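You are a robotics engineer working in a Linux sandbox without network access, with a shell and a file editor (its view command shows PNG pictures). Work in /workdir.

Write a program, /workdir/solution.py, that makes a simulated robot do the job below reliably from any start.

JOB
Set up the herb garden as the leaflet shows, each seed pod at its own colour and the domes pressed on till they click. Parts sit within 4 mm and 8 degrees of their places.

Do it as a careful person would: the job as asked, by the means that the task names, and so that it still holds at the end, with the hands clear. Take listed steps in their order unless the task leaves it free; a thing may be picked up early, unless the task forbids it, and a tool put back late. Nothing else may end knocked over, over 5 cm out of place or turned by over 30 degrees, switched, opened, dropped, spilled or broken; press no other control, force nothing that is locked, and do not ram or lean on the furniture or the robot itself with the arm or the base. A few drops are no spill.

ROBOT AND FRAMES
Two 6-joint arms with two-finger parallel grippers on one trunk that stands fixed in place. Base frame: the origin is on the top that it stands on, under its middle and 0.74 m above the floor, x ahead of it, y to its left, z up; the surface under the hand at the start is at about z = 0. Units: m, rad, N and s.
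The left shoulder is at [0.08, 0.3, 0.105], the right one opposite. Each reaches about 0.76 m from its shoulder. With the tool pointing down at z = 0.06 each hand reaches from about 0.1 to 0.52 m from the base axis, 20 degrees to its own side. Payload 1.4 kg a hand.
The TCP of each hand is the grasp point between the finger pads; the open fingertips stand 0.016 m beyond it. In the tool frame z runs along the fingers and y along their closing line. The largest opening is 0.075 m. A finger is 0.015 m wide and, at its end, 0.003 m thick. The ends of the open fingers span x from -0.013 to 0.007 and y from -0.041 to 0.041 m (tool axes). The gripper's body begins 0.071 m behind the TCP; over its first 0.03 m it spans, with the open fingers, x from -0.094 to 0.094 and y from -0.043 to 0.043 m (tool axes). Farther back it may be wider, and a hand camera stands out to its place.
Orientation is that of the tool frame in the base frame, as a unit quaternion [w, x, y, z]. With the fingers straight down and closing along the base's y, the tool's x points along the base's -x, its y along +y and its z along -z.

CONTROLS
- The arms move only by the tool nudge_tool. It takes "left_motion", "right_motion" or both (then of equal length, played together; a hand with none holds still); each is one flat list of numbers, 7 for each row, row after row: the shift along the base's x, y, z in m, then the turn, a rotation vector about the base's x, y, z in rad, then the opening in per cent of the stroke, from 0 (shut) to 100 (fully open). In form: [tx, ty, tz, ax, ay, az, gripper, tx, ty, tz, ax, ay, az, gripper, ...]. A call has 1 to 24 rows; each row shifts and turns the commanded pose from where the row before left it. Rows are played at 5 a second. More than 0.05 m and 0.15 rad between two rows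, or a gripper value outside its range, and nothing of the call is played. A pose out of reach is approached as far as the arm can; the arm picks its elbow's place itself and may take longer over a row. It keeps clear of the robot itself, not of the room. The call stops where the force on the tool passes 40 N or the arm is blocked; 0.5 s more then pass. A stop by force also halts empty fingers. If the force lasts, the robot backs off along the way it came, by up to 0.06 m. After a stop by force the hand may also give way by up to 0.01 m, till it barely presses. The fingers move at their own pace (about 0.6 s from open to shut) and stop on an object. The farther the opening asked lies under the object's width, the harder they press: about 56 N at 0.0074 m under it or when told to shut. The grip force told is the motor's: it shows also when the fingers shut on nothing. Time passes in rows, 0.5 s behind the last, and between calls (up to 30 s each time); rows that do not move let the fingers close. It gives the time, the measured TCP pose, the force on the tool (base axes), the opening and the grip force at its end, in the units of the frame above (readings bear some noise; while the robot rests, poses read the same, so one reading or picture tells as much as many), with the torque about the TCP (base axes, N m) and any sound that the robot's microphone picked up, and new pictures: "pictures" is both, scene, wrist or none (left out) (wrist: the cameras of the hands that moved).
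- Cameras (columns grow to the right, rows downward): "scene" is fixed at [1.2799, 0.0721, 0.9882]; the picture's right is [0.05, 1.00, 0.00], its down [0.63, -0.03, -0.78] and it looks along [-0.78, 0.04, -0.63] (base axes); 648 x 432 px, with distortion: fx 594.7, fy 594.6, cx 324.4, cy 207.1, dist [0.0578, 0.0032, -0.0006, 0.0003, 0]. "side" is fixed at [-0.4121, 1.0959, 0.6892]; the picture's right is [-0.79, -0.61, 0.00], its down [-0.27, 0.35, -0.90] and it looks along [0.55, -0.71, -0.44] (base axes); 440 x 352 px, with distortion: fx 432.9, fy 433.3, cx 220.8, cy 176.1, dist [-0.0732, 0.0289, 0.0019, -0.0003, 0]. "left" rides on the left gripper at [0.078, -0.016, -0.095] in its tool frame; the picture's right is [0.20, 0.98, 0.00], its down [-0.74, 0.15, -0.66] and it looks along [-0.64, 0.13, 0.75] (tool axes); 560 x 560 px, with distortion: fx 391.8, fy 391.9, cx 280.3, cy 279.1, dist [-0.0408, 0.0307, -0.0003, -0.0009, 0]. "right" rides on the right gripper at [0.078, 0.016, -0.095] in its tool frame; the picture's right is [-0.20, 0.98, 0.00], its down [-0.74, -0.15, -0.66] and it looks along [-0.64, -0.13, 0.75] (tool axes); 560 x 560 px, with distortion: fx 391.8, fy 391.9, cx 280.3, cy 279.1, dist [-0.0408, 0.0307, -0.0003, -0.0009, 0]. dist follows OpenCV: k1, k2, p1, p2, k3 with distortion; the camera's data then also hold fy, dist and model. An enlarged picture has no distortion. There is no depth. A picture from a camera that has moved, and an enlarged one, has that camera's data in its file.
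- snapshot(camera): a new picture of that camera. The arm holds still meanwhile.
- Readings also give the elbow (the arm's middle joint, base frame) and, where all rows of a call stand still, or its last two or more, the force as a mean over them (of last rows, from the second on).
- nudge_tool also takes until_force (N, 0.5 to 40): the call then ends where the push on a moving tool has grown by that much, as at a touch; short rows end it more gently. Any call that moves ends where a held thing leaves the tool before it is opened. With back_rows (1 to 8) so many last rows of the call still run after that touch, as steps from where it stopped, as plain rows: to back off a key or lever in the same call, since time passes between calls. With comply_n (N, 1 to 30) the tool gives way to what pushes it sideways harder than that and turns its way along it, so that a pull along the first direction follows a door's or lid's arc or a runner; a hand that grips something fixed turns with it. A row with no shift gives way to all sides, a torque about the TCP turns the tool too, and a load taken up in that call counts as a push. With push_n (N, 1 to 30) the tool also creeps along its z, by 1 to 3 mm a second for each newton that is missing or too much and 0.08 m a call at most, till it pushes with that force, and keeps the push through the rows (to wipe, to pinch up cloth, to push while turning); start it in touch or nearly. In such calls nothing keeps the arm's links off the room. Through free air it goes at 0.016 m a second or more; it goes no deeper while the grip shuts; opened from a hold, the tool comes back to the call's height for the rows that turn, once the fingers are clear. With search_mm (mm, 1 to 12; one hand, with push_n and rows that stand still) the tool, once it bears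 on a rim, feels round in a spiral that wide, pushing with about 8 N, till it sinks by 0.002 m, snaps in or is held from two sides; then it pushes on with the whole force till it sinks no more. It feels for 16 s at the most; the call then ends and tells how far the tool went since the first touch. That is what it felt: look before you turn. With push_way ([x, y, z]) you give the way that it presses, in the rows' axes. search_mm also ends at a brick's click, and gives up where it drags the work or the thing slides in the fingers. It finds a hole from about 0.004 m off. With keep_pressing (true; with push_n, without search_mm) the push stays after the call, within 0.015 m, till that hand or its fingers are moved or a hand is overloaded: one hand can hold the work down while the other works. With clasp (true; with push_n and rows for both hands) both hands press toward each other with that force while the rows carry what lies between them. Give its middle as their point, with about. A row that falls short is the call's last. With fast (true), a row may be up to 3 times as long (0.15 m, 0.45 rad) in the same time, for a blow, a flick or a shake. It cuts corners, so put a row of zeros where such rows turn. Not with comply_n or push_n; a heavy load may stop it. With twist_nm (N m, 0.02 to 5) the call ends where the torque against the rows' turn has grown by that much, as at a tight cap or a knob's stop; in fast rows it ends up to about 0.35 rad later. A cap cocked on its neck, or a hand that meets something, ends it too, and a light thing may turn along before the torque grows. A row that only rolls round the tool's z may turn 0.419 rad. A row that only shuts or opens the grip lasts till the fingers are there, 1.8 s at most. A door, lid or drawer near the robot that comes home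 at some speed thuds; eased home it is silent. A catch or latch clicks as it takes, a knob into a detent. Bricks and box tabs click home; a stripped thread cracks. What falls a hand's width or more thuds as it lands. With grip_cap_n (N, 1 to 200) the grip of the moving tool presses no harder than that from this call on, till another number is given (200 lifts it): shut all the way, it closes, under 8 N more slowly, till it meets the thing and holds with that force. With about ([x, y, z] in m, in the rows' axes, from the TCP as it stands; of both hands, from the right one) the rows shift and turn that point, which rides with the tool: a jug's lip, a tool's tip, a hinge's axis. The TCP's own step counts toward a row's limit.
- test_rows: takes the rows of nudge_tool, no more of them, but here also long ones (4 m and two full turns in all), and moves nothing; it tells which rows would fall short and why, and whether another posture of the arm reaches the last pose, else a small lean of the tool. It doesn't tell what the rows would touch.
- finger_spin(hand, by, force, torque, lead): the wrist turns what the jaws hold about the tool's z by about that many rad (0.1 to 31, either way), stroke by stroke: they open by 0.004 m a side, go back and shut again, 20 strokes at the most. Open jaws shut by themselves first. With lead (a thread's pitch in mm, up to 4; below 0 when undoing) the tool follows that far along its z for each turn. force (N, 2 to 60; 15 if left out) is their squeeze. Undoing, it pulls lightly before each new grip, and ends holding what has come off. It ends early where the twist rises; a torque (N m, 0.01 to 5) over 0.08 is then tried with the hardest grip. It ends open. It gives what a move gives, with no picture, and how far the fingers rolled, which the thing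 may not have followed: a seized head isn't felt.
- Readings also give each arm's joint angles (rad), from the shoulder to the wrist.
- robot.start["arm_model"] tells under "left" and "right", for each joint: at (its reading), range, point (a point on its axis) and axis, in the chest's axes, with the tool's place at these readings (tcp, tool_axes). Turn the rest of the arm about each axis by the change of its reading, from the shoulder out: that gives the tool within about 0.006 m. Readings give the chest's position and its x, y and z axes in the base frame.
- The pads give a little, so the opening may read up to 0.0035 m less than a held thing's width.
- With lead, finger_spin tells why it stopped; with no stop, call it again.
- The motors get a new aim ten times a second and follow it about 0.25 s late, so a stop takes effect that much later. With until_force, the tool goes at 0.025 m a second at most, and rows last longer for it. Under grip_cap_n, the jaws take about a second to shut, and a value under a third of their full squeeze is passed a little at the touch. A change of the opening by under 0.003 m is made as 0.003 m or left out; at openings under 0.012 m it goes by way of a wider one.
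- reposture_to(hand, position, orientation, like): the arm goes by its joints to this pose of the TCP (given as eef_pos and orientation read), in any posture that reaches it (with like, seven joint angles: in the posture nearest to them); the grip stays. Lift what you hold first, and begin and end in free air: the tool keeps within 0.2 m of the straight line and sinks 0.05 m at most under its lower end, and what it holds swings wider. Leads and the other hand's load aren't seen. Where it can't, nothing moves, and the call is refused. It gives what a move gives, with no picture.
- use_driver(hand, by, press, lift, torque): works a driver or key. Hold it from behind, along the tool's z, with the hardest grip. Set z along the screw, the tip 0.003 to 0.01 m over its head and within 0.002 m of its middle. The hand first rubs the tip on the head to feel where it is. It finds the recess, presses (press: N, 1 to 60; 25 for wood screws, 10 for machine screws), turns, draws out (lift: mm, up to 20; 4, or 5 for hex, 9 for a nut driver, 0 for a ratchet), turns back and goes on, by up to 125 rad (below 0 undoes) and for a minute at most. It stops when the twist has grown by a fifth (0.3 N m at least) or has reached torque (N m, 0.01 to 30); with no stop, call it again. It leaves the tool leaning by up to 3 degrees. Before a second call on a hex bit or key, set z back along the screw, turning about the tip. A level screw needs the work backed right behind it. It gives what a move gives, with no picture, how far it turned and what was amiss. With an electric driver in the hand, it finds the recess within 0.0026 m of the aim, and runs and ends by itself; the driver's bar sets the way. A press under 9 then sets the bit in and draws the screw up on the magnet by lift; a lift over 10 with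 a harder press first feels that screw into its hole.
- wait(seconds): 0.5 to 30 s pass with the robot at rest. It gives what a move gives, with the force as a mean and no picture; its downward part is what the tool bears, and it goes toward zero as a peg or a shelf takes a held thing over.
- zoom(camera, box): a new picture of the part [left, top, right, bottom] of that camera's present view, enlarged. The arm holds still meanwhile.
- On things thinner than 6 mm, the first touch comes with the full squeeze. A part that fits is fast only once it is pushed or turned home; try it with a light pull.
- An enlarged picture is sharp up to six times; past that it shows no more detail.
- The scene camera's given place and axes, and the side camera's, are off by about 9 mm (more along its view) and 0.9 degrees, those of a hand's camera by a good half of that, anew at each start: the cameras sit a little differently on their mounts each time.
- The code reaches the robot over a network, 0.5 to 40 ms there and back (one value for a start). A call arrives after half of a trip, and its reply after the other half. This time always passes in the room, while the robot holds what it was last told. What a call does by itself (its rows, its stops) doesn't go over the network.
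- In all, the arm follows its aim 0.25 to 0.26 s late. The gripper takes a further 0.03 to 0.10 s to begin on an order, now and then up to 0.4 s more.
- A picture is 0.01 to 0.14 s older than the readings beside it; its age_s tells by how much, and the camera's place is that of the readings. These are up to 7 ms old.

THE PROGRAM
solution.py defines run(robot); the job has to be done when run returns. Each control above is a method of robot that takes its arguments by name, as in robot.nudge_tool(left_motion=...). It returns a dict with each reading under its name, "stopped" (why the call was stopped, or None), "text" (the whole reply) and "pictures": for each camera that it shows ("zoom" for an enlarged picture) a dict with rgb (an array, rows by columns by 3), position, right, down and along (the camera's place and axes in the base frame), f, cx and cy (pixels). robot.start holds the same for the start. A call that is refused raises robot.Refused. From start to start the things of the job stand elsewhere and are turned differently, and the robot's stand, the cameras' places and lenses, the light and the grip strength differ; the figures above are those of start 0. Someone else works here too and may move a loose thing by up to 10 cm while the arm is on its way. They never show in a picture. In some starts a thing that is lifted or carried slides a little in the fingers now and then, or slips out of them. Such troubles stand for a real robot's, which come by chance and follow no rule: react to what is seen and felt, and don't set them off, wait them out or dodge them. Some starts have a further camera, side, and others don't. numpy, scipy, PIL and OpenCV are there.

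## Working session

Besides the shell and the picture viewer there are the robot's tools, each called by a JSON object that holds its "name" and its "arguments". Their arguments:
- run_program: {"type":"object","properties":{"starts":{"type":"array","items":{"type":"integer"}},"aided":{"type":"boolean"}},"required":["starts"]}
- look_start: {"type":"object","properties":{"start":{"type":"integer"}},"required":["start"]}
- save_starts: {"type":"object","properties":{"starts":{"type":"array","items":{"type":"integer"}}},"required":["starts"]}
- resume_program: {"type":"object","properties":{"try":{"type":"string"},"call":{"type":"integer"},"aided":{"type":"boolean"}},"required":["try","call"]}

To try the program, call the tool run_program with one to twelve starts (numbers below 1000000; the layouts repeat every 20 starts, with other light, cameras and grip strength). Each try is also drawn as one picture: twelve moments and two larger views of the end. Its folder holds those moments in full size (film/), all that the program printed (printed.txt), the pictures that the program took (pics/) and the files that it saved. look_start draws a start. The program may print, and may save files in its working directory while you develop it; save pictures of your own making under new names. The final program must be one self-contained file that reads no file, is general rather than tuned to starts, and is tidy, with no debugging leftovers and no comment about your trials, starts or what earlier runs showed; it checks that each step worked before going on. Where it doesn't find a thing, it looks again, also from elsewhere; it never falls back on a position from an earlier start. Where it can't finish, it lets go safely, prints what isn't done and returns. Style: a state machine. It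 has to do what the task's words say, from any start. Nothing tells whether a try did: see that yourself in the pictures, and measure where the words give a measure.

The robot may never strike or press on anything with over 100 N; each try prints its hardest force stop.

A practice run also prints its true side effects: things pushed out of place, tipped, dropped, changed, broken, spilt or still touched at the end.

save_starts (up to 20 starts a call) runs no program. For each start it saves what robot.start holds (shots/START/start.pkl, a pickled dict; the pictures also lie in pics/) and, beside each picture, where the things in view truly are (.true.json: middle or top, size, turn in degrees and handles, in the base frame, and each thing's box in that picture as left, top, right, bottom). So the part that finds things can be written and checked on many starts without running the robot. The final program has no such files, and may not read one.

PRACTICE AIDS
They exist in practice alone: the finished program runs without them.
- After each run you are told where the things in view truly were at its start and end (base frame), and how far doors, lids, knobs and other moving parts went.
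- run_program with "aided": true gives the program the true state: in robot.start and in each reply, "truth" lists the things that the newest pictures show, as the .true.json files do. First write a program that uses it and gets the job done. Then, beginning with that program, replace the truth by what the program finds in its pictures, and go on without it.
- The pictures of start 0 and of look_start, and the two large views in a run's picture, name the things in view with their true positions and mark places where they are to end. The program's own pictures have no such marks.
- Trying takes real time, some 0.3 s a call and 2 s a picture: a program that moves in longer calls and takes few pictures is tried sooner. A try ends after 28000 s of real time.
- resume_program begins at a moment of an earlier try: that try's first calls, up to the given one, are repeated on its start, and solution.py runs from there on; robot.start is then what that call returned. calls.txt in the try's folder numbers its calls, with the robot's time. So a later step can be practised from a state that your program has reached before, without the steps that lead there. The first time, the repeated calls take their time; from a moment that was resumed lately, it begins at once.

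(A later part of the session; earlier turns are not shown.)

```bash
cd /workdir; cat src/e_arm.py src/f_plan.py
```

```text
# ----------------------------------------------------------------------------------------------
# The arms.

HAND_TRANSIENT = spread(0.7, 0.22)
FRICTION_LAG = np.array([0.3, 0.9, 0.5, 0.4, 0.42, 0.42]) * DEG
SOFTNESS = 1.1 * MM    # by which the command lies below the tool for each newton that it pushes with
FULL_WIDTH = 75 * MM
WIND_UP = 10 * MM


class Trouble(Exception):
    """Something has not gone as planned."""


class Slipped(Trouble):
    """The held part has left the fingers."""


class Blocked(Trouble):
    """The arm was stopped, or cannot get where it should go."""


class Unseen(Trouble):
    """A thing is not where it was."""


def camera_pose(picture):
    u, _, v = np.linalg.svd(np.column_stack([picture["right"], picture["down"], picture["along"]]))
    return pose(picture["position"], u @ v)


def camera_mount(side):
    return camera_pose({"position": (0.078, -0.016 * side, -0.095), "right": (0.2016 * side, 0.9795, 0),
                        "down": (-0.7393, 0.1522 * side, -0.6559), "along": (-0.6425, 0.1322 * side, 0.7548)})


class Arm:
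    """An arm's frames in the filter, and its motion in joint readings."""

    def __init__(self, name, belief, reply):
        self.name, self.side, self.belief = name, SIDES[name], belief

        def link(parent, value, sigma):
            return Frame(belief, parent, belief.add(value, sigma))

        self.foot = link(None, foot(self.side), spread((6, 6, 4), 0.7))
        offsets = belief.add(np.zeros(6), np.array([1, 1.5, 1.5, 2.5, 2.5, 2.5]) * DEG)
        self.chain = JointFrame(belief, self.foot, offsets, self.side, np.zeros(6))
        self.flange = link(self.chain, np.eye(4), spread(1.5, 0.5))
        self.hand = link(self.flange, np.eye(4), HAND_TRANSIENT)
        self.camera = link(self.hand, camera_mount(self.side), spread((3.2, 3.2, 5.5), 0.25))
        self.balance = np.ones(3)
        self.chain.joints = np.delete(reply[name + "_joint angles"], 2)
        self.read(reply)
        self.opening, self.held, self.least_width = FULL_WIDTH, None, 0.0
        self.command, self.way = self.joints, np.zeros(6)

    @property
    def joints(self):
        return self.chain.joints

    def read(self, reply):
        """Takes the readings over; the tool's position refines the coarsely rounded joint angles."""
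        q = np.delete(reply[self.name + "_joint angles"], 2)
        slopes = tool_slopes(self.side, q)
        miss = reply[self.name + "_eef_pos"] - (foot(self.side) @ forward(self.side, q)[0])[:3, 3]
        q = q + slopes.T @ np.linalg.solve(slopes @ slopes.T + 0.1 * np.eye(3), miss)
        moved = np.abs(q - self.joints).max()
        if moved > 0.15 * DEG:
            keep = 0.9 * np.exp(-moved / (25 * DEG))
            self.hand.link.value = exp(keep * log(self.hand.link.value))
            self.belief.loosen(self.hand.link, HAND_TRANSIENT * np.sqrt(1 - keep ** 2), keep)
        self.chain.joints = q
        self.width, self.force = reply[self.name + "_width"], np.array(reply[self.name + "_wrist_force"])

    def tool_at(self, q):
        """Where the tool truly is at these readings."""
        return self.foot.pose() @ forward(self.side, q + self.chain.link.value)[0] @ self.tool_error()

    def short_of(self, q):
        return np.linalg.norm((self.hand.pose() - self.tool_at(q))[:3, 3])

    def tool_error(self):
        return self.flange.link.value @ self.hand.link.value

    def joints_for(self, tool):
        """The readings at which the tool truly is at this pose, or None."""
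        q = backward(self.side, inverse(self.foot.pose()) @ tool @ inverse(self.tool_error()))
        return None if q is None else q - self.chain.link.value

    def placed_shapes(self, q, whole=True):
        """The solids of the hand at these readings and, if the whole arm is wanted, of its links and camera."""
        hand = self.tool_at(q)
        placed = [(hand, gripper_shape(self.width))]
        if whole:
            links, corners = Shape(), np.vstack([np.eye(3), -np.eye(3)])
            points = forward(self.side, q + self.chain.link.value)[1][:5] / MM
            for start, end in zip(points, points[1:]):
                links.solid(np.vstack([start + 62 * corners, end + 62 * corners]))
            rod = apply(inverse(self.foot.pose()) @ hand, np.array([(86, -18 * self.side, -104), (0, 0, -140)]) * MM) / MM
            links.solid(np.vstack([rod[0] + 25 * corners, rod[1] + 10 * corners]))
            placed.append((self.foot.pose(), links))
        return placed

    def balls(self, q, opening):
        """Centres and radii of balls that cover the hand and forearm at these readings, and the hand's gap to the upper arm."""
        centres, radii = hand_balls(self.side, round(opening, 3))
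        centres = apply(self.tool_at(q), centres)
        shoulder, elbow, wrist = apply(self.foot.pose(), forward(self.side, q + self.chain.link.value)[1][1:4])
        along = np.clip((centres - shoulder) @ (elbow - shoulder) / UPPER_ARM ** 2, -0.4, 1)
        gap = (np.linalg.norm(centres - shoulder - along[:, None] * (elbow - shoulder), axis=1) - radii).min() - 44 * MM
        links = [wrist + (elbow - wrist) * share for share in (0, 0.3, 0.6)]
        return np.vstack([centres, links]), np.r_[radii, [45 * MM] * 3], gap


@functools.lru_cache(maxsize=None)
def hand_balls(side, opening):
    half = opening / MM / 2
    finger = [(4, 1.7, 14.7, 2.2), (-5.5, 1.7, 12.5, 2.2), *((x, 2.7, 3, 3) for x in (4, -5, -14)),
              *((x, 4, -11, 4.5) for x in (3, -7, -16, -25)), *((x, 7, -27, 8) for x in (-1, -18, -35)),
              *((x, 11, -45, 12) for x in (-5, -27, -50))]
    balls = [(x, g * (half + y), z, r) for x, y, z, r in finger for g in (1, -1)]
    balls += [(x, g * (half + 20), -72, 22) for x in (-70, -38, -6) for g in (-1, -0.33, 0.33, 1)]
    balls += [(-44, 0, -120, 42), (-44, 0, -175, 45), (86, -18 * side, -104, 21), (45, -10 * side, -122, 14)]
    balls = np.array(balls) * MM
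    return balls[:, :3], balls[:, 3]


class Rig:
    """The robot's controls: moves that allow for the joints' friction, and pictures."""

    def __init__(self, robot, belief):
        self.robot, self.belief = robot, belief
        self.arms = [Arm(name, belief, robot.start) for name in SIDES]
        self.reply, self.clicks = robot.start, 0

    def other(self, arm):
        return self.arms[1 - self.arms.index(arm)]

    def call(self, control, **arguments):
        try:
            reply = getattr(self.robot, control)(**arguments)
        except self.robot.Refused as refusal:
            for arm in self.arms:
                arm.command = arm.joints
            raise Blocked from refusal
        self.clicks += any(sound in str(reply.get("heard")) for sound in ("snap", "click"))
        return reply

    def send(self, arm, commands, **options):
        """Sends joint commands as the rows of one call. Returns whether they were all played."""
        rows, before = [], forward(arm.side, arm.command)[0]
        for arm.command in commands:
            after = forward(arm.side, arm.command)[0]
            rows += [*(after - before)[:3, 3], *rotvec(after[:3, :3] @ before[:3, :3].T), 100 * arm.opening / FULL_WIDTH]
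            before = after
        self.reply = self.call("nudge_tool", **{arm.name + "_motion": [float(v) for v in rows]}, **options)
        for each in self.arms:
            each.read(self.reply)
        if self.reply["stopped"]:
            arm.command, arm.way = arm.joints, np.zeros(6)
        return not self.reply["stopped"]

    def play(self, arm, commands, **options):
        """Plays any number of joint commands and minds the held part. Returns False where an expected touch ends them."""
        commands = [q for a, b in zip([arm.command, *commands], commands) for q in joint_path(arm.side, a, b, 0.045, 0.135)]
        played = all(self.send(arm, commands[k:k + 24], **options) for k in range(0, len(commands), 24))
        if arm.held and not played:
            self.send(arm, [arm.command] * 4)
        if arm.held and arm.width < arm.least_width:
            raise Slipped
        if not played and not {"until_force", "push_n"} & set(options):
            raise Blocked
        return played

    def follow(self, arm, path, **options):
        """Leads the joint readings along a path; each command lies ahead by the friction's lag.

        Rows are relative, so in free air the next ones also make up for what is left of the way."""
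        commands, before, run = [], arm.joints, np.zeros(6)
        for q in path:
            way = np.where(np.abs(q - before) > 0.02 * DEG, np.sign(q - before), arm.way)
            run = np.where(way == arm.way, run, 0) + np.abs(q - before)
            arm.way, before = way, q
            commands.append(q + way * FRICTION_LAG)
        played = self.play(arm, commands + commands[-1:], **options)
        if "until_force" not in options:
            left = path[-1] - arm.joints
            arm.command = arm.command - left + np.clip(left, -DEG, DEG) * np.where(run > 0.3 * DEG, 0.2, 0.6)
        return played

    def sweep(self, arm, *stops):
        """Moves by the joints through some waypoints, easing in and out."""
        path = [arm.joints]
        for stop in stops:
            path += joint_path(arm.side, path[-1], stop, 0.0044, 0.015)
        count = len(path) // 5 + 2
        shares = (1 - np.cos(np.pi * np.arange(1, count + 1) / count)) / 2
        self.follow(arm, [path[round(share * (len(path) - 1))] for share in shares])

    def glide(self, arm, tool, step=8 * MM, **options):
        """Moves the tool along a straight line, as far as the arm reaches."""
        start = arm.hand.pose()
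        travel, turn = (tool - start)[:3, 3], rotvec(tool[:3, :3] @ start[:3, :3].T)
        count = int(max(np.linalg.norm(travel) / step, np.linalg.norm(turn) / 0.06)) + 1
        path = [arm.joints_for(pose(start[:3, 3] + travel * k / count, rot(unit(turn), np.linalg.norm(turn) * k / count) @ start[:3, :3]))
                for k in range(1, count + 1)]
        path = list(itertools.takewhile(lambda q: margin(q) > 0.015, path))
        if path:
            self.follow(arm, path, **options)

    def settle(self, arm, tool, onward, point, tolerance):
        """Brings a point that rides with the tool to its goal, with the joints wound up for going onward."""
        goal, ahead = (arm.joints_for(pose(onward * length) @ tool) for length in (0, WIND_UP))
        if min(margin(goal), margin(ahead)) < 0:
            raise Blocked
        back = goal - np.where(ahead > goal, 1, -1) * np.maximum(np.abs(ahead - goal), 0.45 * DEG)
        back = np.clip(back, JOINTS_LOW + 0.01, JOINTS_HIGH - 0.01)
        for _ in range(4):
            self.follow(arm, joint_path(arm.side, arm.joints, back, 0.008, 0.05) + [back, (back + goal) / 2, goal, goal])
            miss = apply(arm.hand.pose(), point) - apply(tool, point)
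            if np.linalg.norm(np.cross(miss, onward)) < tolerance and abs(miss @ onward) < 2 * MM:
                break
            if np.linalg.norm(miss) > 4 * MM and np.linalg.norm(arm.force) > 16:
                raise Blocked

    def withdraw(self, arm, tool):
        """Glides to a pose, and once more if the arm falls short of it."""
        for _ in range(2):
            if np.linalg.norm((tool - arm.hand.pose())[:3, 3]) > 5 * MM:
                self.glide(arm, tool)

    def lower(self, arm, tool):
        """Glides down to a pose or until something bears the tool; a stop that friction alone has made doesn't count."""
        for _ in range(3):
            self.glide(arm, tool, step=4 * MM, until_force=12)
            if not self.reply["stopped"] or arm.force[2] > 7:
                break

    def press(self, arm, force):
        """Pushes down with a force, which stays until it is eased."""
        self.play(arm, [arm.command] * 12, push_n=force, push_way=[0.0, 0.0, -1.0])
        arm.command = arm.joints
        self.belief.loosen(arm.hand.link, HAND_TRANSIENT)

    def ease(self, arm):
        """Takes the downward push off the soft joints."""
        for _ in range(3):
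            sunk = backward(arm.side, raised(forward(arm.side, arm.joints)[0], -SOFTNESS * arm.force[2]))
            if arm.force[2] < 4 or sunk is None:
                break
            arm.command = sunk
            self.play(arm, [(sunk + arm.joints) / 2, arm.joints, arm.joints])
        arm.command, arm.way = arm.joints, np.zeros(6)

    def open_to(self, arm, opening, force=None):
        """Moves the fingers. That shakes the joints free of their friction, so the commands first give up their lead."""
        if arm.way.any():
            arm.way = np.zeros(6)
            self.play(arm, [arm.joints])
        arm.opening = float(np.clip(opening, 0, FULL_WIDTH))
        options = {"grip_cap_n": force} if force else {}
        self.play(arm, [arm.command] * (5 if force else 2), **options)

    def view(self, arm, keep=False):
        """A new picture from a hand's camera. A kept view stays valid after the arm moves."""
        picture, camera = self.call("snapshot", camera=arm.name)["pictures"][arm.name], arm.camera
        if keep:
            chain = JointFrame(self.belief, arm.foot, arm.chain.link, arm.side, arm.joints)
            hand = Frame(self.belief, Frame(self.belief, chain, arm.flange.link), self.belief.add(np.eye(4), HAND_TRANSIENT))
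            camera = Frame(self.belief, hand, arm.camera.link)
        solids = Solids([placed for each in self.arms for placed in each.placed_shapes(each.joints, each is not arm)])
        return View(picture, camera, arm.balance, solids)


def joint_path(side, start, goal, step, turn):
    """Even steps of the joints, none of which shifts or turns the tool by much more than is given."""
    tools = [forward(side, start + (goal - start) * k / 6)[0] for k in range(7)]
    size = max(max(np.linalg.norm((b - a)[:3, 3]) / step, np.linalg.norm(rotvec(b[:3, :3] @ a[:3, :3].T)) / turn)
               for a, b in zip(tools, tools[1:]))
    count = int(6 * size) + 1
    return [start + (goal - start) * k / count for k in range(1, count + 1)]


# ----------------------------------------------------------------------------------------------
# Where the arms may go.

PAD = np.array([-1.5, 0, 12]) * MM    # the middle of the pads, in tool axes
FINGERTIP = np.array([5.95, 0, 16.9]) * MM
STANDOFF = 40 * MM
LIFT = 22 * MM
PLAY = 14 * MM       # by which the fingers open wider than a part


class Room:
    """The space that is free for one arm: clear of the things, the table, the other arm and what may stand around."""

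    def __init__(self, arm, things, other_shapes, bounds, floor):
        self.arm, self.bounds, self.floor = arm, bounds, floor
        self.solids = Solids([(thing.frame.pose(), thing.shape) for thing in things])
        self.other = Solids(other_shapes)
        self.load = np.zeros((0, 3))
        if arm.held:
            self.load = apply(inverse(arm.hand.pose()) @ arm.held.frame.pose(), arm.held.shape.points())

    def clearance(self, q, opening, loaded=False):
        centres, radii, own_gap = self.arm.balls(q, opening)
        if loaded:
            centres = np.vstack([centres, apply(self.arm.tool_at(q), self.load)])
            radii = np.r_[radii, np.zeros(len(self.load))]
        # The leaflet leans behind the parts, other things may lie beside them, and a mast stands between the arms.
        (x, y, z), (low, high) = centres.T, self.bounds
        behind = high[0] + 0.05 + 0.35 * z - x
        beside = np.maximum(np.minimum(y - low[1], high[1] - y) + 0.11, z - 0.1)
        gaps = [self.solids.distance(centres), self.other.distance(centres) - 15 * MM, z - self.floor, behind, beside, np.hypot(x, y) - 0.06]
        return min((np.min(gaps, axis=0) - radii).min(), 2 * own_gap)

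    def climb(self, q, height):
        """Waypoints that lift the tool to a height: straight up while the arm reaches, then tilting and drawing in."""
        tool, path, effort = self.arm.tool_at(q), [q], 0
        out = unit((tool - self.arm.foot.pose())[:3, 3] * [1, 1, 0])
        lifts = list(np.arange(height - tool[2, 3], 0, -20 * MM))
        while lifts and effort < 30:
            place = tool[:3, 3] + Z * lifts[-1] - out * effort * 3 * MM
            lifted = self.arm.joints_for(pose(place, rot(np.cross(out, Z), effort * 1.5 * DEG) @ tool[:3, :3]))
            if margin(lifted) > 0.05:
                path.append(lifted)
                lifts.pop()
            else:
                effort += 1
        return path

    def route(self, goal):
        """The legs of a way up, across and down to a goal, at the height that is clearest for its length."""
        arm, options = self.arm, []
        opening = max(arm.opening, arm.width)
        for height in (0, 0.12, 0.15, 0.175, 0.2, 0.23, 0.26, 0.3, 0.34):
            up, down = self.climb(arm.joints, height), self.climb(goal, height)[::-1]
            stops = up + down
            gaps = np.array([self.clearance(q, opening, True) for a, b in zip(stops, stops[1:])
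                             for q in joint_path(arm.side, a, b, 0.012, 0.07)])
            cost = (np.maximum(1 - gaps / (30 * MM), 0) ** 3 + 0.003).sum()
            options.append((cost, height, [leg for leg in (up[1:], down[:1], down[1:]) if leg]))
        return min(options)[2]

    def lookout(self, point, distance, roll, slant=0.0):
        """Joints from which the hand's camera has a point in the free half of its picture, or None."""
        arm, options = self.arm, []
        toward = point - arm.foot.pose()[:3, 3]
        grid = itertools.product((-20, 0, 20), range(0, 51, 5), range(-90, 91, 30), (0.7, 0.85, 1, 1.2, 1.4, 1.7))
        for turn, tilt, spin, scale in grid:
            rotation = pointing(np.arctan2(toward[1], toward[0]) + turn * DEG, tilt * DEG) @ rot(Z, spin * DEG)
            tool = pose(rotation=rotation)
            tool[:3, 3] = point - apply(tool @ arm.camera.link.value, unit((0, -0.33, 1)) * distance * scale)
            q = arm.joints_for(tool)
            if margin(q) > 0.08 and np.linalg.norm((tool - arm.foot.pose())[:2, 3]) > 0.14:
                cost = abs(turn) / 80 + abs(tilt - slant / DEG) / 25 + abs(spin - roll / DEG) / 60 + 2 * abs(np.log(scale))
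                options.append((cost, len(options), q))
        return next((q for *_, q in sorted(options) if self.clearance(q, FULL_WIDTH, True) > 20 * MM), None)

    def effort(self, tool, opening, rise):
        """How awkward it is to work at a pose, to back off from it and to rise from it; inf where it can't be done."""
        joints = [self.arm.joints_for(place) for place in (tool, raised(tool, rise + 10 * MM), backed(tool, STANDOFF))]
        slack = min(margin(q) for q in joints)
        if slack < 0.06:
            return np.inf
        gap = min(self.clearance(q, opening) for q in joints)
        if gap < 1 * MM:
            return np.inf
        return 0.06 / min(slack, 0.4) + 6 * MM / min(gap, 12 * MM) + 0.25 * abs(joints[0][5]) + 0.5 * abs(joints[0][4] - np.pi / 2)


def backed(tool, distance):
    return tool @ pose(-distance * Z)


def parking(arm):
    out = 35 * DEG * arm.side
    return backward(arm.side, pose(rot(Z, out) @ (0.24, 0, 0.25), pointing(out, 25 * DEG)))


def parked(arm):
    return np.abs(arm.joints - parking(arm)).max() < 5 * DEG


@dataclass
class Plan:
    cost: float
    arm: Arm
    grip: Grip
    tool: np.ndarray    # the tool in the part's frame
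    goal: np.ndarray    # where the part is to go
    hover: float


def plan_transfer(rooms, spec, start, goal, hover, steepest, whim=0.0):
    """The easiest way for one of the arms to take a part at its start and bring it to its goal, or None.

    whim blurs the costs, so that a second attempt need not repeat the first."""
    best, itself = None, Solids([(np.eye(4), spec.shape)])
    for tilt, grip, room in itertools.product(np.arange(0, steepest + DEG, 5 * DEG), spec.grips, rooms):
        base, opening = tilt / (20 * DEG), grip.width * MM + PLAY
        if best and best.cost < base + 1.5:
            break
        middle = np.array(grip.point) * MM + Z * ((FINGERTIP - PAD) @ (np.sin(tilt), 0, np.cos(tilt)))
        tools = [pose(middle, pointing(azimuth * DEG, tilt)) @ pose(-PAD) for azimuth in grip.azimuths]
        centres, radii = hand_balls(room.arm.side, opening)
        takes = [room.effort(start @ tool, opening, LIFT) if (itself.distance(apply(tool, centres)) > radii).all() else np.inf
                 for tool in tools]
        if min(takes) == np.inf:
            continue
        puts = [room.effort(goal @ tool, opening, hover) for tool in tools]
        takes = np.add(takes, [3 * spec.off_ridge(azimuth) for azimuth in grip.azimuths])
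        takes, puts = (costs + whim * RANDOM.random(len(tools)) for costs in (takes, puts))
        for i, j in itertools.product(range(len(tools)), repeat=2):
            turn = (grip.azimuths[j] - grip.azimuths[i]) * DEG
            cost = base + takes[i] + puts[j]
            if cost < (best.cost if best else np.inf) and spec.turnable(turn):
                best = Plan(cost, room.arm, grip, tools[i], goal @ pose(rotation=rot(Z, turn)), hover)
    return best


def plan_press(rooms, point):
    """The arm and the tool's rotation, as upright as may be, for pressing a point with the shut fingertips."""
    options = []
    for room, tilt, azimuth in itertools.product(rooms, np.arange(-10, 61, 5) * DEG, np.arange(-90, 91, 15) * DEG):
        rotation = pointing(azimuth, tilt)
        cost = room.effort(pose(point + 10 * MM * Z, rotation) @ pose(-FINGERTIP), 0.0, 15 * MM)
        options.append((cost + abs(tilt + 5 * DEG) / (10 * DEG), len(options), room.arm, rotation))
    if min(options)[0] == np.inf:
        raise Blocked
    return min(options)[2:]


def plan_staging(rooms, spec, start, goal, spots, steepest):
    """The first leg of a way by one of some flat spots, where the part is set down turned and taken anew, or None."""
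    best, middle = None, apply(start, np.array(spec.grips[0].point) * MM)
    lowest = apply(start, spec.shape.points())[:, 2].min()
    for spot, turn in itertools.product(spots, np.arange(-180, 180, 30) * DEG):
        stage = pose(spot) @ pose(rotation=rot(Z, turn)) @ pose(-np.r_[middle[:2], lowest]) @ start
        if rooms[0].solids.distance(apply(stage, spec.shape.points())).min() < 8 * MM:
            continue
        second = plan_transfer(rooms, spec, stage, goal, spec.hover * MM, steepest)
        first = second and plan_transfer(rooms, spec, start, stage, LIFT, steepest)
        cost = first.cost + second.cost + abs(turn) * (1 if spec.large else 0.2) if first else np.inf
        if cost < (best[0] if best else np.inf):
            best = cost, first
```

```bash
cd /workdir; cat src/g_world.py src/c_filter.py
```

```text
# ----------------------------------------------------------------------------------------------
# Finding the things and keeping them in sight.

SURVEY_FLOOR = 0.16
WORK_AREA = np.array([0.12, -0.42, -2 * MM]), np.array([0.53, 0.7, 20 * MM])
# Where the left hand's camera looks, as x, y and roll; the right one mirrors it.
OUTLOOKS = ((0.33, 0.5, 60), (0.36, 0.3, 0), (0.28, 0.11, -90), (0.38, 0, -30), (0.24, -0.02, -30), (0.24, -0.17, -30))
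WATCH_ROLL, WATCH_SLANT = 60 * DEG, 40 * DEG
MOST_SQUASH = 2.6 * MM
LONGEST_SLIDES = np.array([7, 7, 10]) * MM    # of the fingers on a part that they still hold, along its axes
MOST_CANDIDATES = 8
AMPLE_EVIDENCE = 0.6    # more than one view can give


@dataclass(eq=False)
class Candidate:
    """A place where a scan suspects a thing."""
    score: float
    view: View
    seen: np.ndarray    # the pose in the camera's frame
    resting: tuple      # its attitude and the height of what it rests on


class World:
    def __init__(self, robot):
        self.belief = Filter()
        self.rig = Rig(robot, self.belief)
        self.everything = [Thing(kind, spec.shape, Frame(self.belief, None, self.belief.add(np.eye(4), np.zeros(6))))
                           for kind, spec in KINDS.items() for _ in range(spec.count)]
        self.tank = next(thing for thing in self.everything if thing.kind == "tank")
        self.label_votes = np.zeros((len(POT_HOLES), len(POD_COLOURS)))
        self.mirages = []    # kinds and places of what seemed a thing and was none
        self.bounds = ()     # two corners of where things have been seen on the table

    @property
    def things(self):
        """The things whose places are known."""
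        lost = [thing.frame for thing in self.everything if not thing.found]
        return [thing for thing in self.everything if not any(thing.frame.hangs_on(frame) for frame in lost)]

    def complete(self):
        return all(thing.found for thing in self.everything)

    def on_tank(self, thing):
        return thing.frame.hangs_on(self.tank.frame)

    def lose(self, thing):
        thing.frame.hang_on(None)
        thing.shape, thing.found = KINDS[thing.kind].shape, False

    def taken(self):
        return Solids([(thing.frame.pose(), thing.shape) for thing in self.things])

    def note_bounds(self):
        points = [point for thing in self.things if thing.frame.parent is None for point in thing.points()]
        if points:
            self.bounds = np.min([*self.bounds, *points], axis=0), np.max([*self.bounds, *points], axis=0)

    def room(self, arm, without=None, floor=20 * MM, alone=True):
        """The room that an arm has; alone, that is, once the other one is parked."""
        other = self.rig.other(arm)
        moving = [arm.hand] + ([without.frame] if without else [])
        things = [thing for thing in self.things if not any(thing.frame.hangs_on(frame) for frame in moving)]
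        return Room(arm, things, other.placed_shapes(parking(other) if alone else other.joints), self.bounds or WORK_AREA, floor)

    def travel(self, arm, goal, **options):
        """Goes along a route; where a leg falls short, it makes up for that before the next one."""
        if margin(goal) < 0:
            raise Blocked
        legs = self.room(arm, alone=False, **options).route(goal)
        for leg in legs:
            self.rig.sweep(arm, *leg)
            if leg is not legs[-1] and arm.short_of(leg[-1]) > 8 * MM:
                self.rig.sweep(arm, leg[-1])

    def approach(self, arm, tool):
        """Parks the other arm and travels to a pose among the things. An arm that ends far off has met one of them."""
        self.park(self.rig.other(arm))
        goal = arm.joints_for(tool)
        self.travel(arm, goal)
        if arm.short_of(goal) > 16 * MM:
            raise Blocked

    def rise(self, arm, height):
        self.rig.sweep(arm, *self.room(arm).climb(arm.joints, height))

    def park(self, arm, **options):
        if not parked(arm):
            self.travel(arm, parking(arm), **options)

    def watch(self, arm, point):
        """Points an arm's camera at a place from the side, for as long as the other arm works there."""
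        q = self.room(arm, floor=0.1, alone=False).lookout(point, 0.25, WATCH_ROLL * arm.side, WATCH_SLANT)
        if q is not None:
            self.travel(arm, q)
            for each in self.rig.arms:
                self.belief.loosen(each.chain.link, np.full(6, 0.3 * DEG))

    def fit(self, view, things=None):
        things = self.things if things is None else things
        return Fit(self.belief, view, things, [thing for thing in self.things if thing not in things])

    def hold_on(self, thing):
        """The point of a thing that lies between the pads, or None if it is in no hand."""
        held = any(thing.frame.parent is arm.hand for arm in self.rig.arms)
        return apply(inverse(thing.frame.link.value), PAD) if held else None

    def loosen(self, thing, sigma):
        hold = self.hold_on(thing)
        self.belief.loosen(thing.frame.link, sigma, pivot=np.zeros(3) if hold is None else hold)

    def observe(self, view, *wanted):
        """Fits all things to a view. Wanted ones that fit poorly are also sought somewhat farther off."""
        before, holds = self.belief.state(), {thing: self.hold_on(thing) for thing in wanted}
        fit = self.fit(view)
        for thing, scale in itertools.product(wanted, (1, 2.2)):
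            spec, held = KINDS[thing.kind], holds[thing] is not None
            if fit.share(thing) and fit.support(thing) < spec.convincing:
                first = self.belief.state()
                self.belief.restore(before)
                self.loosen(thing, scale * spec.doubt(held, thing.frame.parent is None))
                loosened, second = self.belief.state(), self.fit(view)
                likely = not held or np.linalg.norm((self.hold_on(thing) - holds[thing]) / LONGEST_SLIDES) < 1
                if likely and second.support(thing) > max(fit.support(thing) + 0.08, min(0.9 * spec.convincing, 0.52)):
                    fit, before = second, loosened
                else:
                    self.belief.restore(first)
        for thing, sight in fit.seen.items():
            if thing.kind == "deck":
                self.read_labels(sight)
        return fit

    def measure_squash(self, arm, thing, width):
        """Finds how far the grip has just squashed a thing. Narrower than its shape, it would seem to have moved off."""
        def distance():
            return np.linalg.norm((thing.frame.pose() - arm.camera.pose())[:3, 3])

        view, before, start, whole = self.rig.view(arm), self.belief.state(), distance(), KINDS[thing.kind].shape
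        axis, options = unit(thing.frame.link.value[1, :3] * [1, 1, 0]), []
        for share in np.arange(0, MOST_SQUASH / width, 0.003):
            thing.shape = whole.squashed(axis, share)
            support = self.fit(view, [thing]).support(thing)
            options.append((abs(distance() - start) / (20 * MM) - support, share))
            self.belief.restore(before)
        thing.shape = whole.squashed(axis, min(options)[1])

    def read_labels(self, sight):
        layers = DIRECTIONS + np.array([COLOUR_NAMES.index(colour) for colour in POD_COLOURS])
        for spot, pixel in zip(sight.spots_shown, sight.pixels[len(sight.shown):]):
            if sight.thing.shape.colours[spot] == "label":
                hole = np.abs(np.array(POT_HOLES)[:, 1] * MM - sight.thing.shape.spots[spot, 1]).argmin()
                self.label_votes[hole] += sight.view.evidence(layers, pixel, 1.0)

    def label_colours(self):
        """The colours of the deck's labels, hole by hole."""
        votes = self.label_votes / np.maximum(self.label_votes.sum(1, keepdims=True), 1)
        return [POD_COLOURS[k] for k in linear_sum_assignment(-votes)[1]]

    def calibrate(self, arm):
        """Finds from the fingers in its picture how the hand's camera sits and what colour cast it has."""
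        view = self.rig.view(arm)
        Fit(self.belief, view, [Thing("gripper", gripper_shape(arm.width), arm.hand)])
        grey = np.median(view.rgb[2::4, 2::4][view.covered], axis=0) + 1
        arm.balance = GRIPPER_GREY * grey.mean() / grey

    @contextlib.contextmanager
    def glance(self, arm, point, distance, roll, floor=SURVEY_FLOOR):
        """Points the hand's camera at a place and gives a list with the view, which is empty if it can't get there."""
        q, views = self.room(arm, floor=floor).lookout(point, distance, roll), []
        if q is not None:
            self.park(self.rig.other(arm), floor=floor)
            self.travel(arm, q, floor=floor)
            views.append(self.rig.view(arm, keep=True))
        try:
            yield views
        finally:
            for view in views:
                self.belief.remove(view.camera.parent.link)

    def nearest_arms(self, point):
        return sorted(self.rig.arms, key=lambda arm: np.linalg.norm(arm.foot.pose()[:3, 3] - point) + 0.2 * bool(arm.held))

    def outlooks(self):
        return [(arm, np.array([x, y * arm.side, 0.03]), 0.36, roll * arm.side * DEG)
                for arm in self.rig.arms for x, y, roll in OUTLOOKS if y * arm.side > WORK_AREA[0][1]]

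    def survey(self):
        """Looks the table over from above with both hands and finds what things these views show."""
        for arm in self.rig.arms:
            self.rise(arm, 0.22)
            self.rig.sweep(arm, parking(arm))
            self.calibrate(arm)
        with contextlib.ExitStack() as glances:
            views = [view for outlook in self.outlooks() for view in glances.enter_context(self.glance(*outlook))]
            evidence = {thing: strength for kind in KINDS for thing, strength in self.discover(kind, views).items()}
        for thing, strength in evidence.items():
            if strength < AMPLE_EVIDENCE and not KINDS[thing.kind].large:
                self.confirm(thing, self.nearest_arms(thing.middle()), SURVEY_FLOOR)

    def search(self, enough, near, hints=(), fallen=()):
        """Looks for the missing things, first around a place and then everywhere, until enough are found.

        hints are rows of a thing, a frame and a pose in it where that thing may well be.
        Things of the fallen kinds are also sought lying down."""
        tops = [thing.points()[:, 2].max() for thing in self.everything if self.on_tank(thing) and not self.tank.found]
        floor = max([SURVEY_FLOOR] + tops)
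        arms = self.nearest_arms(near)
        outlooks = [(arm, near, 0.3, RANDOM.choice((-60, 0, 60)) * DEG) for arm in (arms[0], *arms)]
        outlooks += sorted(self.outlooks(), key=lambda outlook: np.linalg.norm(outlook[1] - near))
        for outlook in outlooks:
            with self.glance(*outlook, floor) as views:
                for view in views:
                    self.review(view)
                    self.follow_up(hints, view)
                new = [thing for kind in KINDS for thing in self.discover(kind, views)]
                new += [thing for kind in fallen for thing in self.discover(kind, views, fallen=True)]
            for thing in new:
                self.confirm(thing, (outlook[0], self.rig.other(outlook[0])), floor)
            if views and enough():
                return
        self.mirages.clear()

    def follow_up(self, hints, view):
        for thing, parent, local in hints:
            middle = apply((parent.pose() if parent else np.eye(4)) @ local, thing.shape.extent()[0])
            if not thing.found and self.free_for(thing, middle):
                self.adopt(thing, parent, local, view, [view])

    def inspect(self, thing, arms, floor=0.1):
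        """How well a look from a new side, by the first arm that gets one, bears a thing out; None if there is none."""
        for arm in arms:
            distance, roll = 0.16 + 1.5 * thing.shape.extent()[1], RANDOM.choice((-60, 60)) * DEG
            with self.glance(arm, thing.middle(), distance, roll, floor) as views:
                for fit in [self.observe(view, thing) for view in views]:
                    if fit.share(thing) > 0.2:
                        return fit.support(thing)
        return None

    def confirm(self, thing, arms, floor):
        """Forgets a thing that one view has shown if a view from elsewhere does not bear it out."""
        middle, support = thing.middle(), self.inspect(thing, arms, floor)
        if support is not None and support < 0.8 * KINDS[thing.kind].convincing:
            self.mirages.append((thing.kind, middle))
            self.lose(thing)
            thing.frame.put(None, np.eye(4), np.zeros(6))

    def free_for(self, thing, middle):
        """Whether no other thing of its kind is known to be at this place."""
        return all(np.linalg.norm(other.middle() - middle) > 20 * MM for other in self.things if other.kind == thing.kind)

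    def review(self, view):
        """Gives up the loose things that a view should show plainly and does not."""
        fit = self.observe(view)
        for thing in fit.missed:
            if thing.frame.parent is None and fit.share(thing) > 0.5:
                self.lose(thing)

    def discover(self, kind, views, fallen=False):
        """Scans views for the missing things of a kind, takes up those that are borne out best and tells how well."""
        spec, taken = KINDS[kind], self.taken()
        missing = [thing for thing in self.everything if thing.kind == kind and not thing.found]
        candidates, new = [], {}
        for view, (rest, low, high) in itertools.product(views, self.haunts(kind, fallen) if missing else ()):
            scan = Scan(spec.shape, view, rest, spec.headings if abs(rest[2, 2]) > 0.99 else 2 * np.pi)
            candidates += [Candidate(score, view, inverse(view.camera.pose()) @ place, (rest, (low[2] + high[2]) / 2))
                           for score, place in scan.best(low, high, taken, 2 + len(missing))]
        candidates.sort(key=lambda candidate: -candidate.score)
        for thing in missing:
            before, taken, options = self.belief.state(), self.taken(), []
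            for candidate in [each for each in candidates if self.vacant(kind, each, taken)][:MOST_CANDIDATES]:
                evidence = self.adopt(thing, candidate.view.camera, candidate.seen, candidate.view, views, candidate.resting)
                if evidence:
                    options.append((evidence, self.belief.state()))
                else:
                    candidates.remove(candidate)
                self.belief.restore(before)
            thing.found = bool(options)
            if options:
                new[thing], state = max(options, key=lambda option: option[0])
                self.belief.restore(state)
        return new

    def vacant(self, kind, candidate, taken):
        """Whether a candidate's place is neither taken nor known to be a mirage."""
        middle = apply(candidate.view.camera.pose() @ candidate.seen, KINDS[kind].shape.extent()[0])
        refuted = any(other == kind and np.linalg.norm(place - middle) < 12 * MM for other, place in self.mirages)
        return not refuted and taken.distance(middle[None])[0] > 4 * MM

    def haunts(self, kind, fallen):
        """Rows of an attitude in which a kind of thing may rest and two corners of where it may do so."""
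        spec, (low, high) = KINDS[kind], np.array(WORK_AREA)
        if spec.large:
            low[2] = high[2] = 0 if kind == "tank" else 12 * MM
        if not fallen:
            return [(np.eye(4), low, high)]
        rows = [(rest, low, high) for rest in spec.rests()]
        for deck in self.things:
            if deck.kind == "deck" and self.on_tank(deck) and not spec.large:
                corners = deck.points().min(0), deck.points().max(0)
                corners[0][2], corners[1][2] = deck.frame.pose()[2, 3] + np.array([2, 12]) * MM
                rows += [(rest, *corners) for rest in (np.eye(4), *spec.rests())]
        return rows

    def adopt(self, thing, parent, local, first, views, resting=None):
        """Takes a thing up at a pose in some frame, if a first view and then the others bear that out, and tells how well.

        resting is its attitude and the height of what it rests on."""
        belief, spec, frame, before = self.belief, KINDS[thing.kind], thing.frame, self.belief.state()
        tilt = 3 if resting or spec.large else 6
        frame.put(parent, local, spread(7 if resting else 3, (tilt, tilt, 4 if spec.headings else 0.1)))
        frame.hang_on(None)
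        if resting:
            rest, height = resting
            place = frame.pose() @ inverse(rest)
            level = pose((*place[:2, 3], height), rot(Z, heading(place))) @ rest
            tilt = 0.4 if rest[2, 2] > 0.99 else 3
            frame.pin(None, level, spread((99, 99, 0.5 if thing is self.tank else 7), (tilt, tilt, 99)), rest)
        thing.found, evidence = True, []
        for view in sorted(views, key=lambda view: view is not first):
            fit = self.fit(view, [thing])
            if view is first and fit.support(thing) < spec.convincing:
                break
            evidence.append(fit.share(thing) * np.array([1, fit.support(thing), fit.tint(thing), fit.support(thing) ** 2]))
        share, support, tint, strength = sum(evidence, np.zeros(4))
        thing.found = share > 0.35 and support > 0.7 * spec.convincing * share and tint > 0.2 * share
        if not thing.found:
            belief.restore(before)
        return strength * thing.found


# ----------------------------------------------------------------------------------------------
# What is believed about the world: a tree of frames whose links are unknowns of one Kalman filter.

class Unknown:
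    """Six uncertain numbers: a pose, or the offsets of an arm's joints."""

    def __init__(self, value):
        self.value = value

    def corrected(self, value, step):
        self.value = value + step if value.ndim == 1 else value @ exp(step)


class Filter:
    def __init__(self):
        self.unknowns, self.cov = [], np.zeros((0, 0))

    def slot(self, unknown):
        start = 6 * self.unknowns.index(unknown)
        return slice(start, start + 6)

    def add(self, value, sigma):
        self.unknowns.append(Unknown(value))
        self.cov = np.pad(self.cov, (0, 6))
        self.loosen(self.unknowns[-1], sigma)
        return self.unknowns[-1]

    def remove(self, unknown):
        slot = self.slot(unknown)
        self.cov = np.delete(np.delete(self.cov, slot, 0), slot, 1)
        self.unknowns.remove(unknown)

    def loosen(self, unknown, sigma, keep=1.0, pivot=(0, 0, 0)):
        """Adds doubt to an unknown, with turns about a pivot; keep below 1 also forgets part of what was learnt about it."""
        slot, root = self.slot(unknown), adjoint(pose(pivot)) * sigma
        self.cov[slot] *= keep
        self.cov[:, slot] *= keep
        self.cov[slot, slot] += root @ root.T

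    def values(self):
        return [unknown.value for unknown in self.unknowns]

    def state(self):
        return self.values(), self.cov.copy()

    def restore(self, state):
        self.assume(state[0], np.zeros(len(state[1])))
        self.cov = state[1].copy()

    def assume(self, values, step):
        for unknown, value, part in zip(self.unknowns, values, step.reshape(-1, 6)):
            unknown.corrected(value, part)

    def measure(self, jacobian, residual, sigma):
        reach = self.cov @ jacobian.T
        gain = reach @ np.linalg.inv(jacobian @ reach + np.diag(np.square(sigma)))
        self.assume(self.values(), gain @ residual)
        self.shrink(gain @ reach.T)

    def shrink(self, amount):
        self.cov = self.cov - (amount + amount.T) / 2


class Frame:
    """A pose that hangs on its parent's by an unknown."""

    def __init__(self, belief, parent, link):
        self.belief, self.parent, self.link = belief, parent, link

    def parent_pose(self):
        return self.parent.pose() if self.parent else np.eye(4)

    def pose(self):
        return self.parent_pose() @ self.link.value

    def twists(self):
        return adjoint(self.pose())

    def jacobian(self):
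        """How the pose moves, as a twist in the world, with the filter's unknowns."""
        result = self.parent.jacobian() if self.parent else np.zeros((6, len(self.belief.cov)))
        result[:, self.belief.slot(self.link)] += self.twists()
        return result

    def jacobian_from(self, other):
        """How the pose moves relative to another frame, as a twist in its own axes."""
        return adjoint(inverse(self.pose())) @ (self.jacobian() - (other.jacobian() if other else 0))

    def hang_on(self, parent):
        """Changes the parent and leaves the pose and all that is known about it as they are."""
        belief, slot, rows = self.belief, self.belief.slot(self.link), self.jacobian_from(parent)
        belief.cov[slot] = rows @ belief.cov
        belief.cov[:, slot] = belief.cov @ rows.T
        place, self.parent = self.pose(), parent
        self.link.value = inverse(self.parent_pose()) @ place

    def put(self, parent, local, sigma):
        """Starts anew at a pose relative to a parent."""
        self.parent, self.link.value = parent, local
        self.belief.loosen(self.link, sigma, keep=0.0)

    def pin(self, other, local, sigma, axes=np.eye(4)):
        """Takes it as measured that the pose relative to another frame is this one; axes lead to those of sigma."""
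        relative = inverse(other.pose()) @ self.pose() if other else self.pose()
        self.belief.measure(adjoint(axes) @ self.jacobian_from(other), adjoint(axes) @ log(inverse(relative) @ local), sigma)

    def turn(self, angle):
        """Takes a thing that looks the same when turned about its axis to face another way."""
        turn, slot = pose(rotation=rot(Z, angle)), self.belief.slot(self.link)
        self.link.value = self.link.value @ turn
        self.belief.cov[slot] = adjoint(turn.T) @ self.belief.cov[slot]
        self.belief.cov[:, slot] = self.belief.cov[:, slot] @ adjoint(turn.T).T

    def hangs_on(self, other):
        return self is other or (self.parent is not None and self.parent.hangs_on(other))


class JointFrame(Frame):
    """The tool on an arm's foot, at joint readings that are off by unknown offsets."""

    def __init__(self, belief, parent, link, side, joints):
        super().__init__(belief, parent, link)
        self.side, self.joints = side, joints

    def pose(self):
        return self.parent_pose() @ forward(self.side, self.joints + self.link.value)[0]

    def twists(self):
        return adjoint(self.parent_pose()) @ joint_twists(self.side, self.joints + self.link.value)


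@dataclass(eq=False)
class Thing:
    kind: str
    shape: Shape
    frame: Frame
    found: bool = False

    def points(self):
        return apply(self.frame.pose(), self.shape.points())

    def middle(self):
        return apply(self.frame.pose(), self.shape.extent()[0])


class Solids:
    """Convex solids in the world, for lines of sight and for clearance."""

    def __init__(self, placed_shapes):
        solids = [planes @ inverse(place) for place, shape in placed_shapes for planes in shape.solids]
        solids = solids or [np.array([[0, 0, 1.0, 1.0]])]
        self.planes = np.vstack(solids)
        self.starts = np.cumsum([0] + [len(planes) for planes in solids[:-1]])

    def heights(self, points):
        return points @ self.planes[:, :3].T + self.planes[:, 3]

    def distance(self, points):
        return np.maximum.reduceat(self.heights(points), self.starts, axis=1).min(1)

    def hide(self, eye, points, grown):
        """Whether the solids, grown by so much, lie between the eye and each point."""
        if len(points) > 1000:
            return np.concatenate([self.hide(eye, half, grown) for half in np.array_split(points, 2)])
        height = self.heights(points) - grown
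        slope = self.heights(eye) - grown - height
        crossing = -height / np.where(np.abs(slope) < 1e-12, 1e-12, slope)
        enter = np.maximum.reduceat(np.where(slope < 0, crossing, 0), self.starts, axis=1)
        leave = np.minimum.reduceat(np.where(slope < 0, 1, crossing), self.starts, axis=1)
        return (np.maximum(enter, 0) < np.minimum(leave, 1)).any(1)
```

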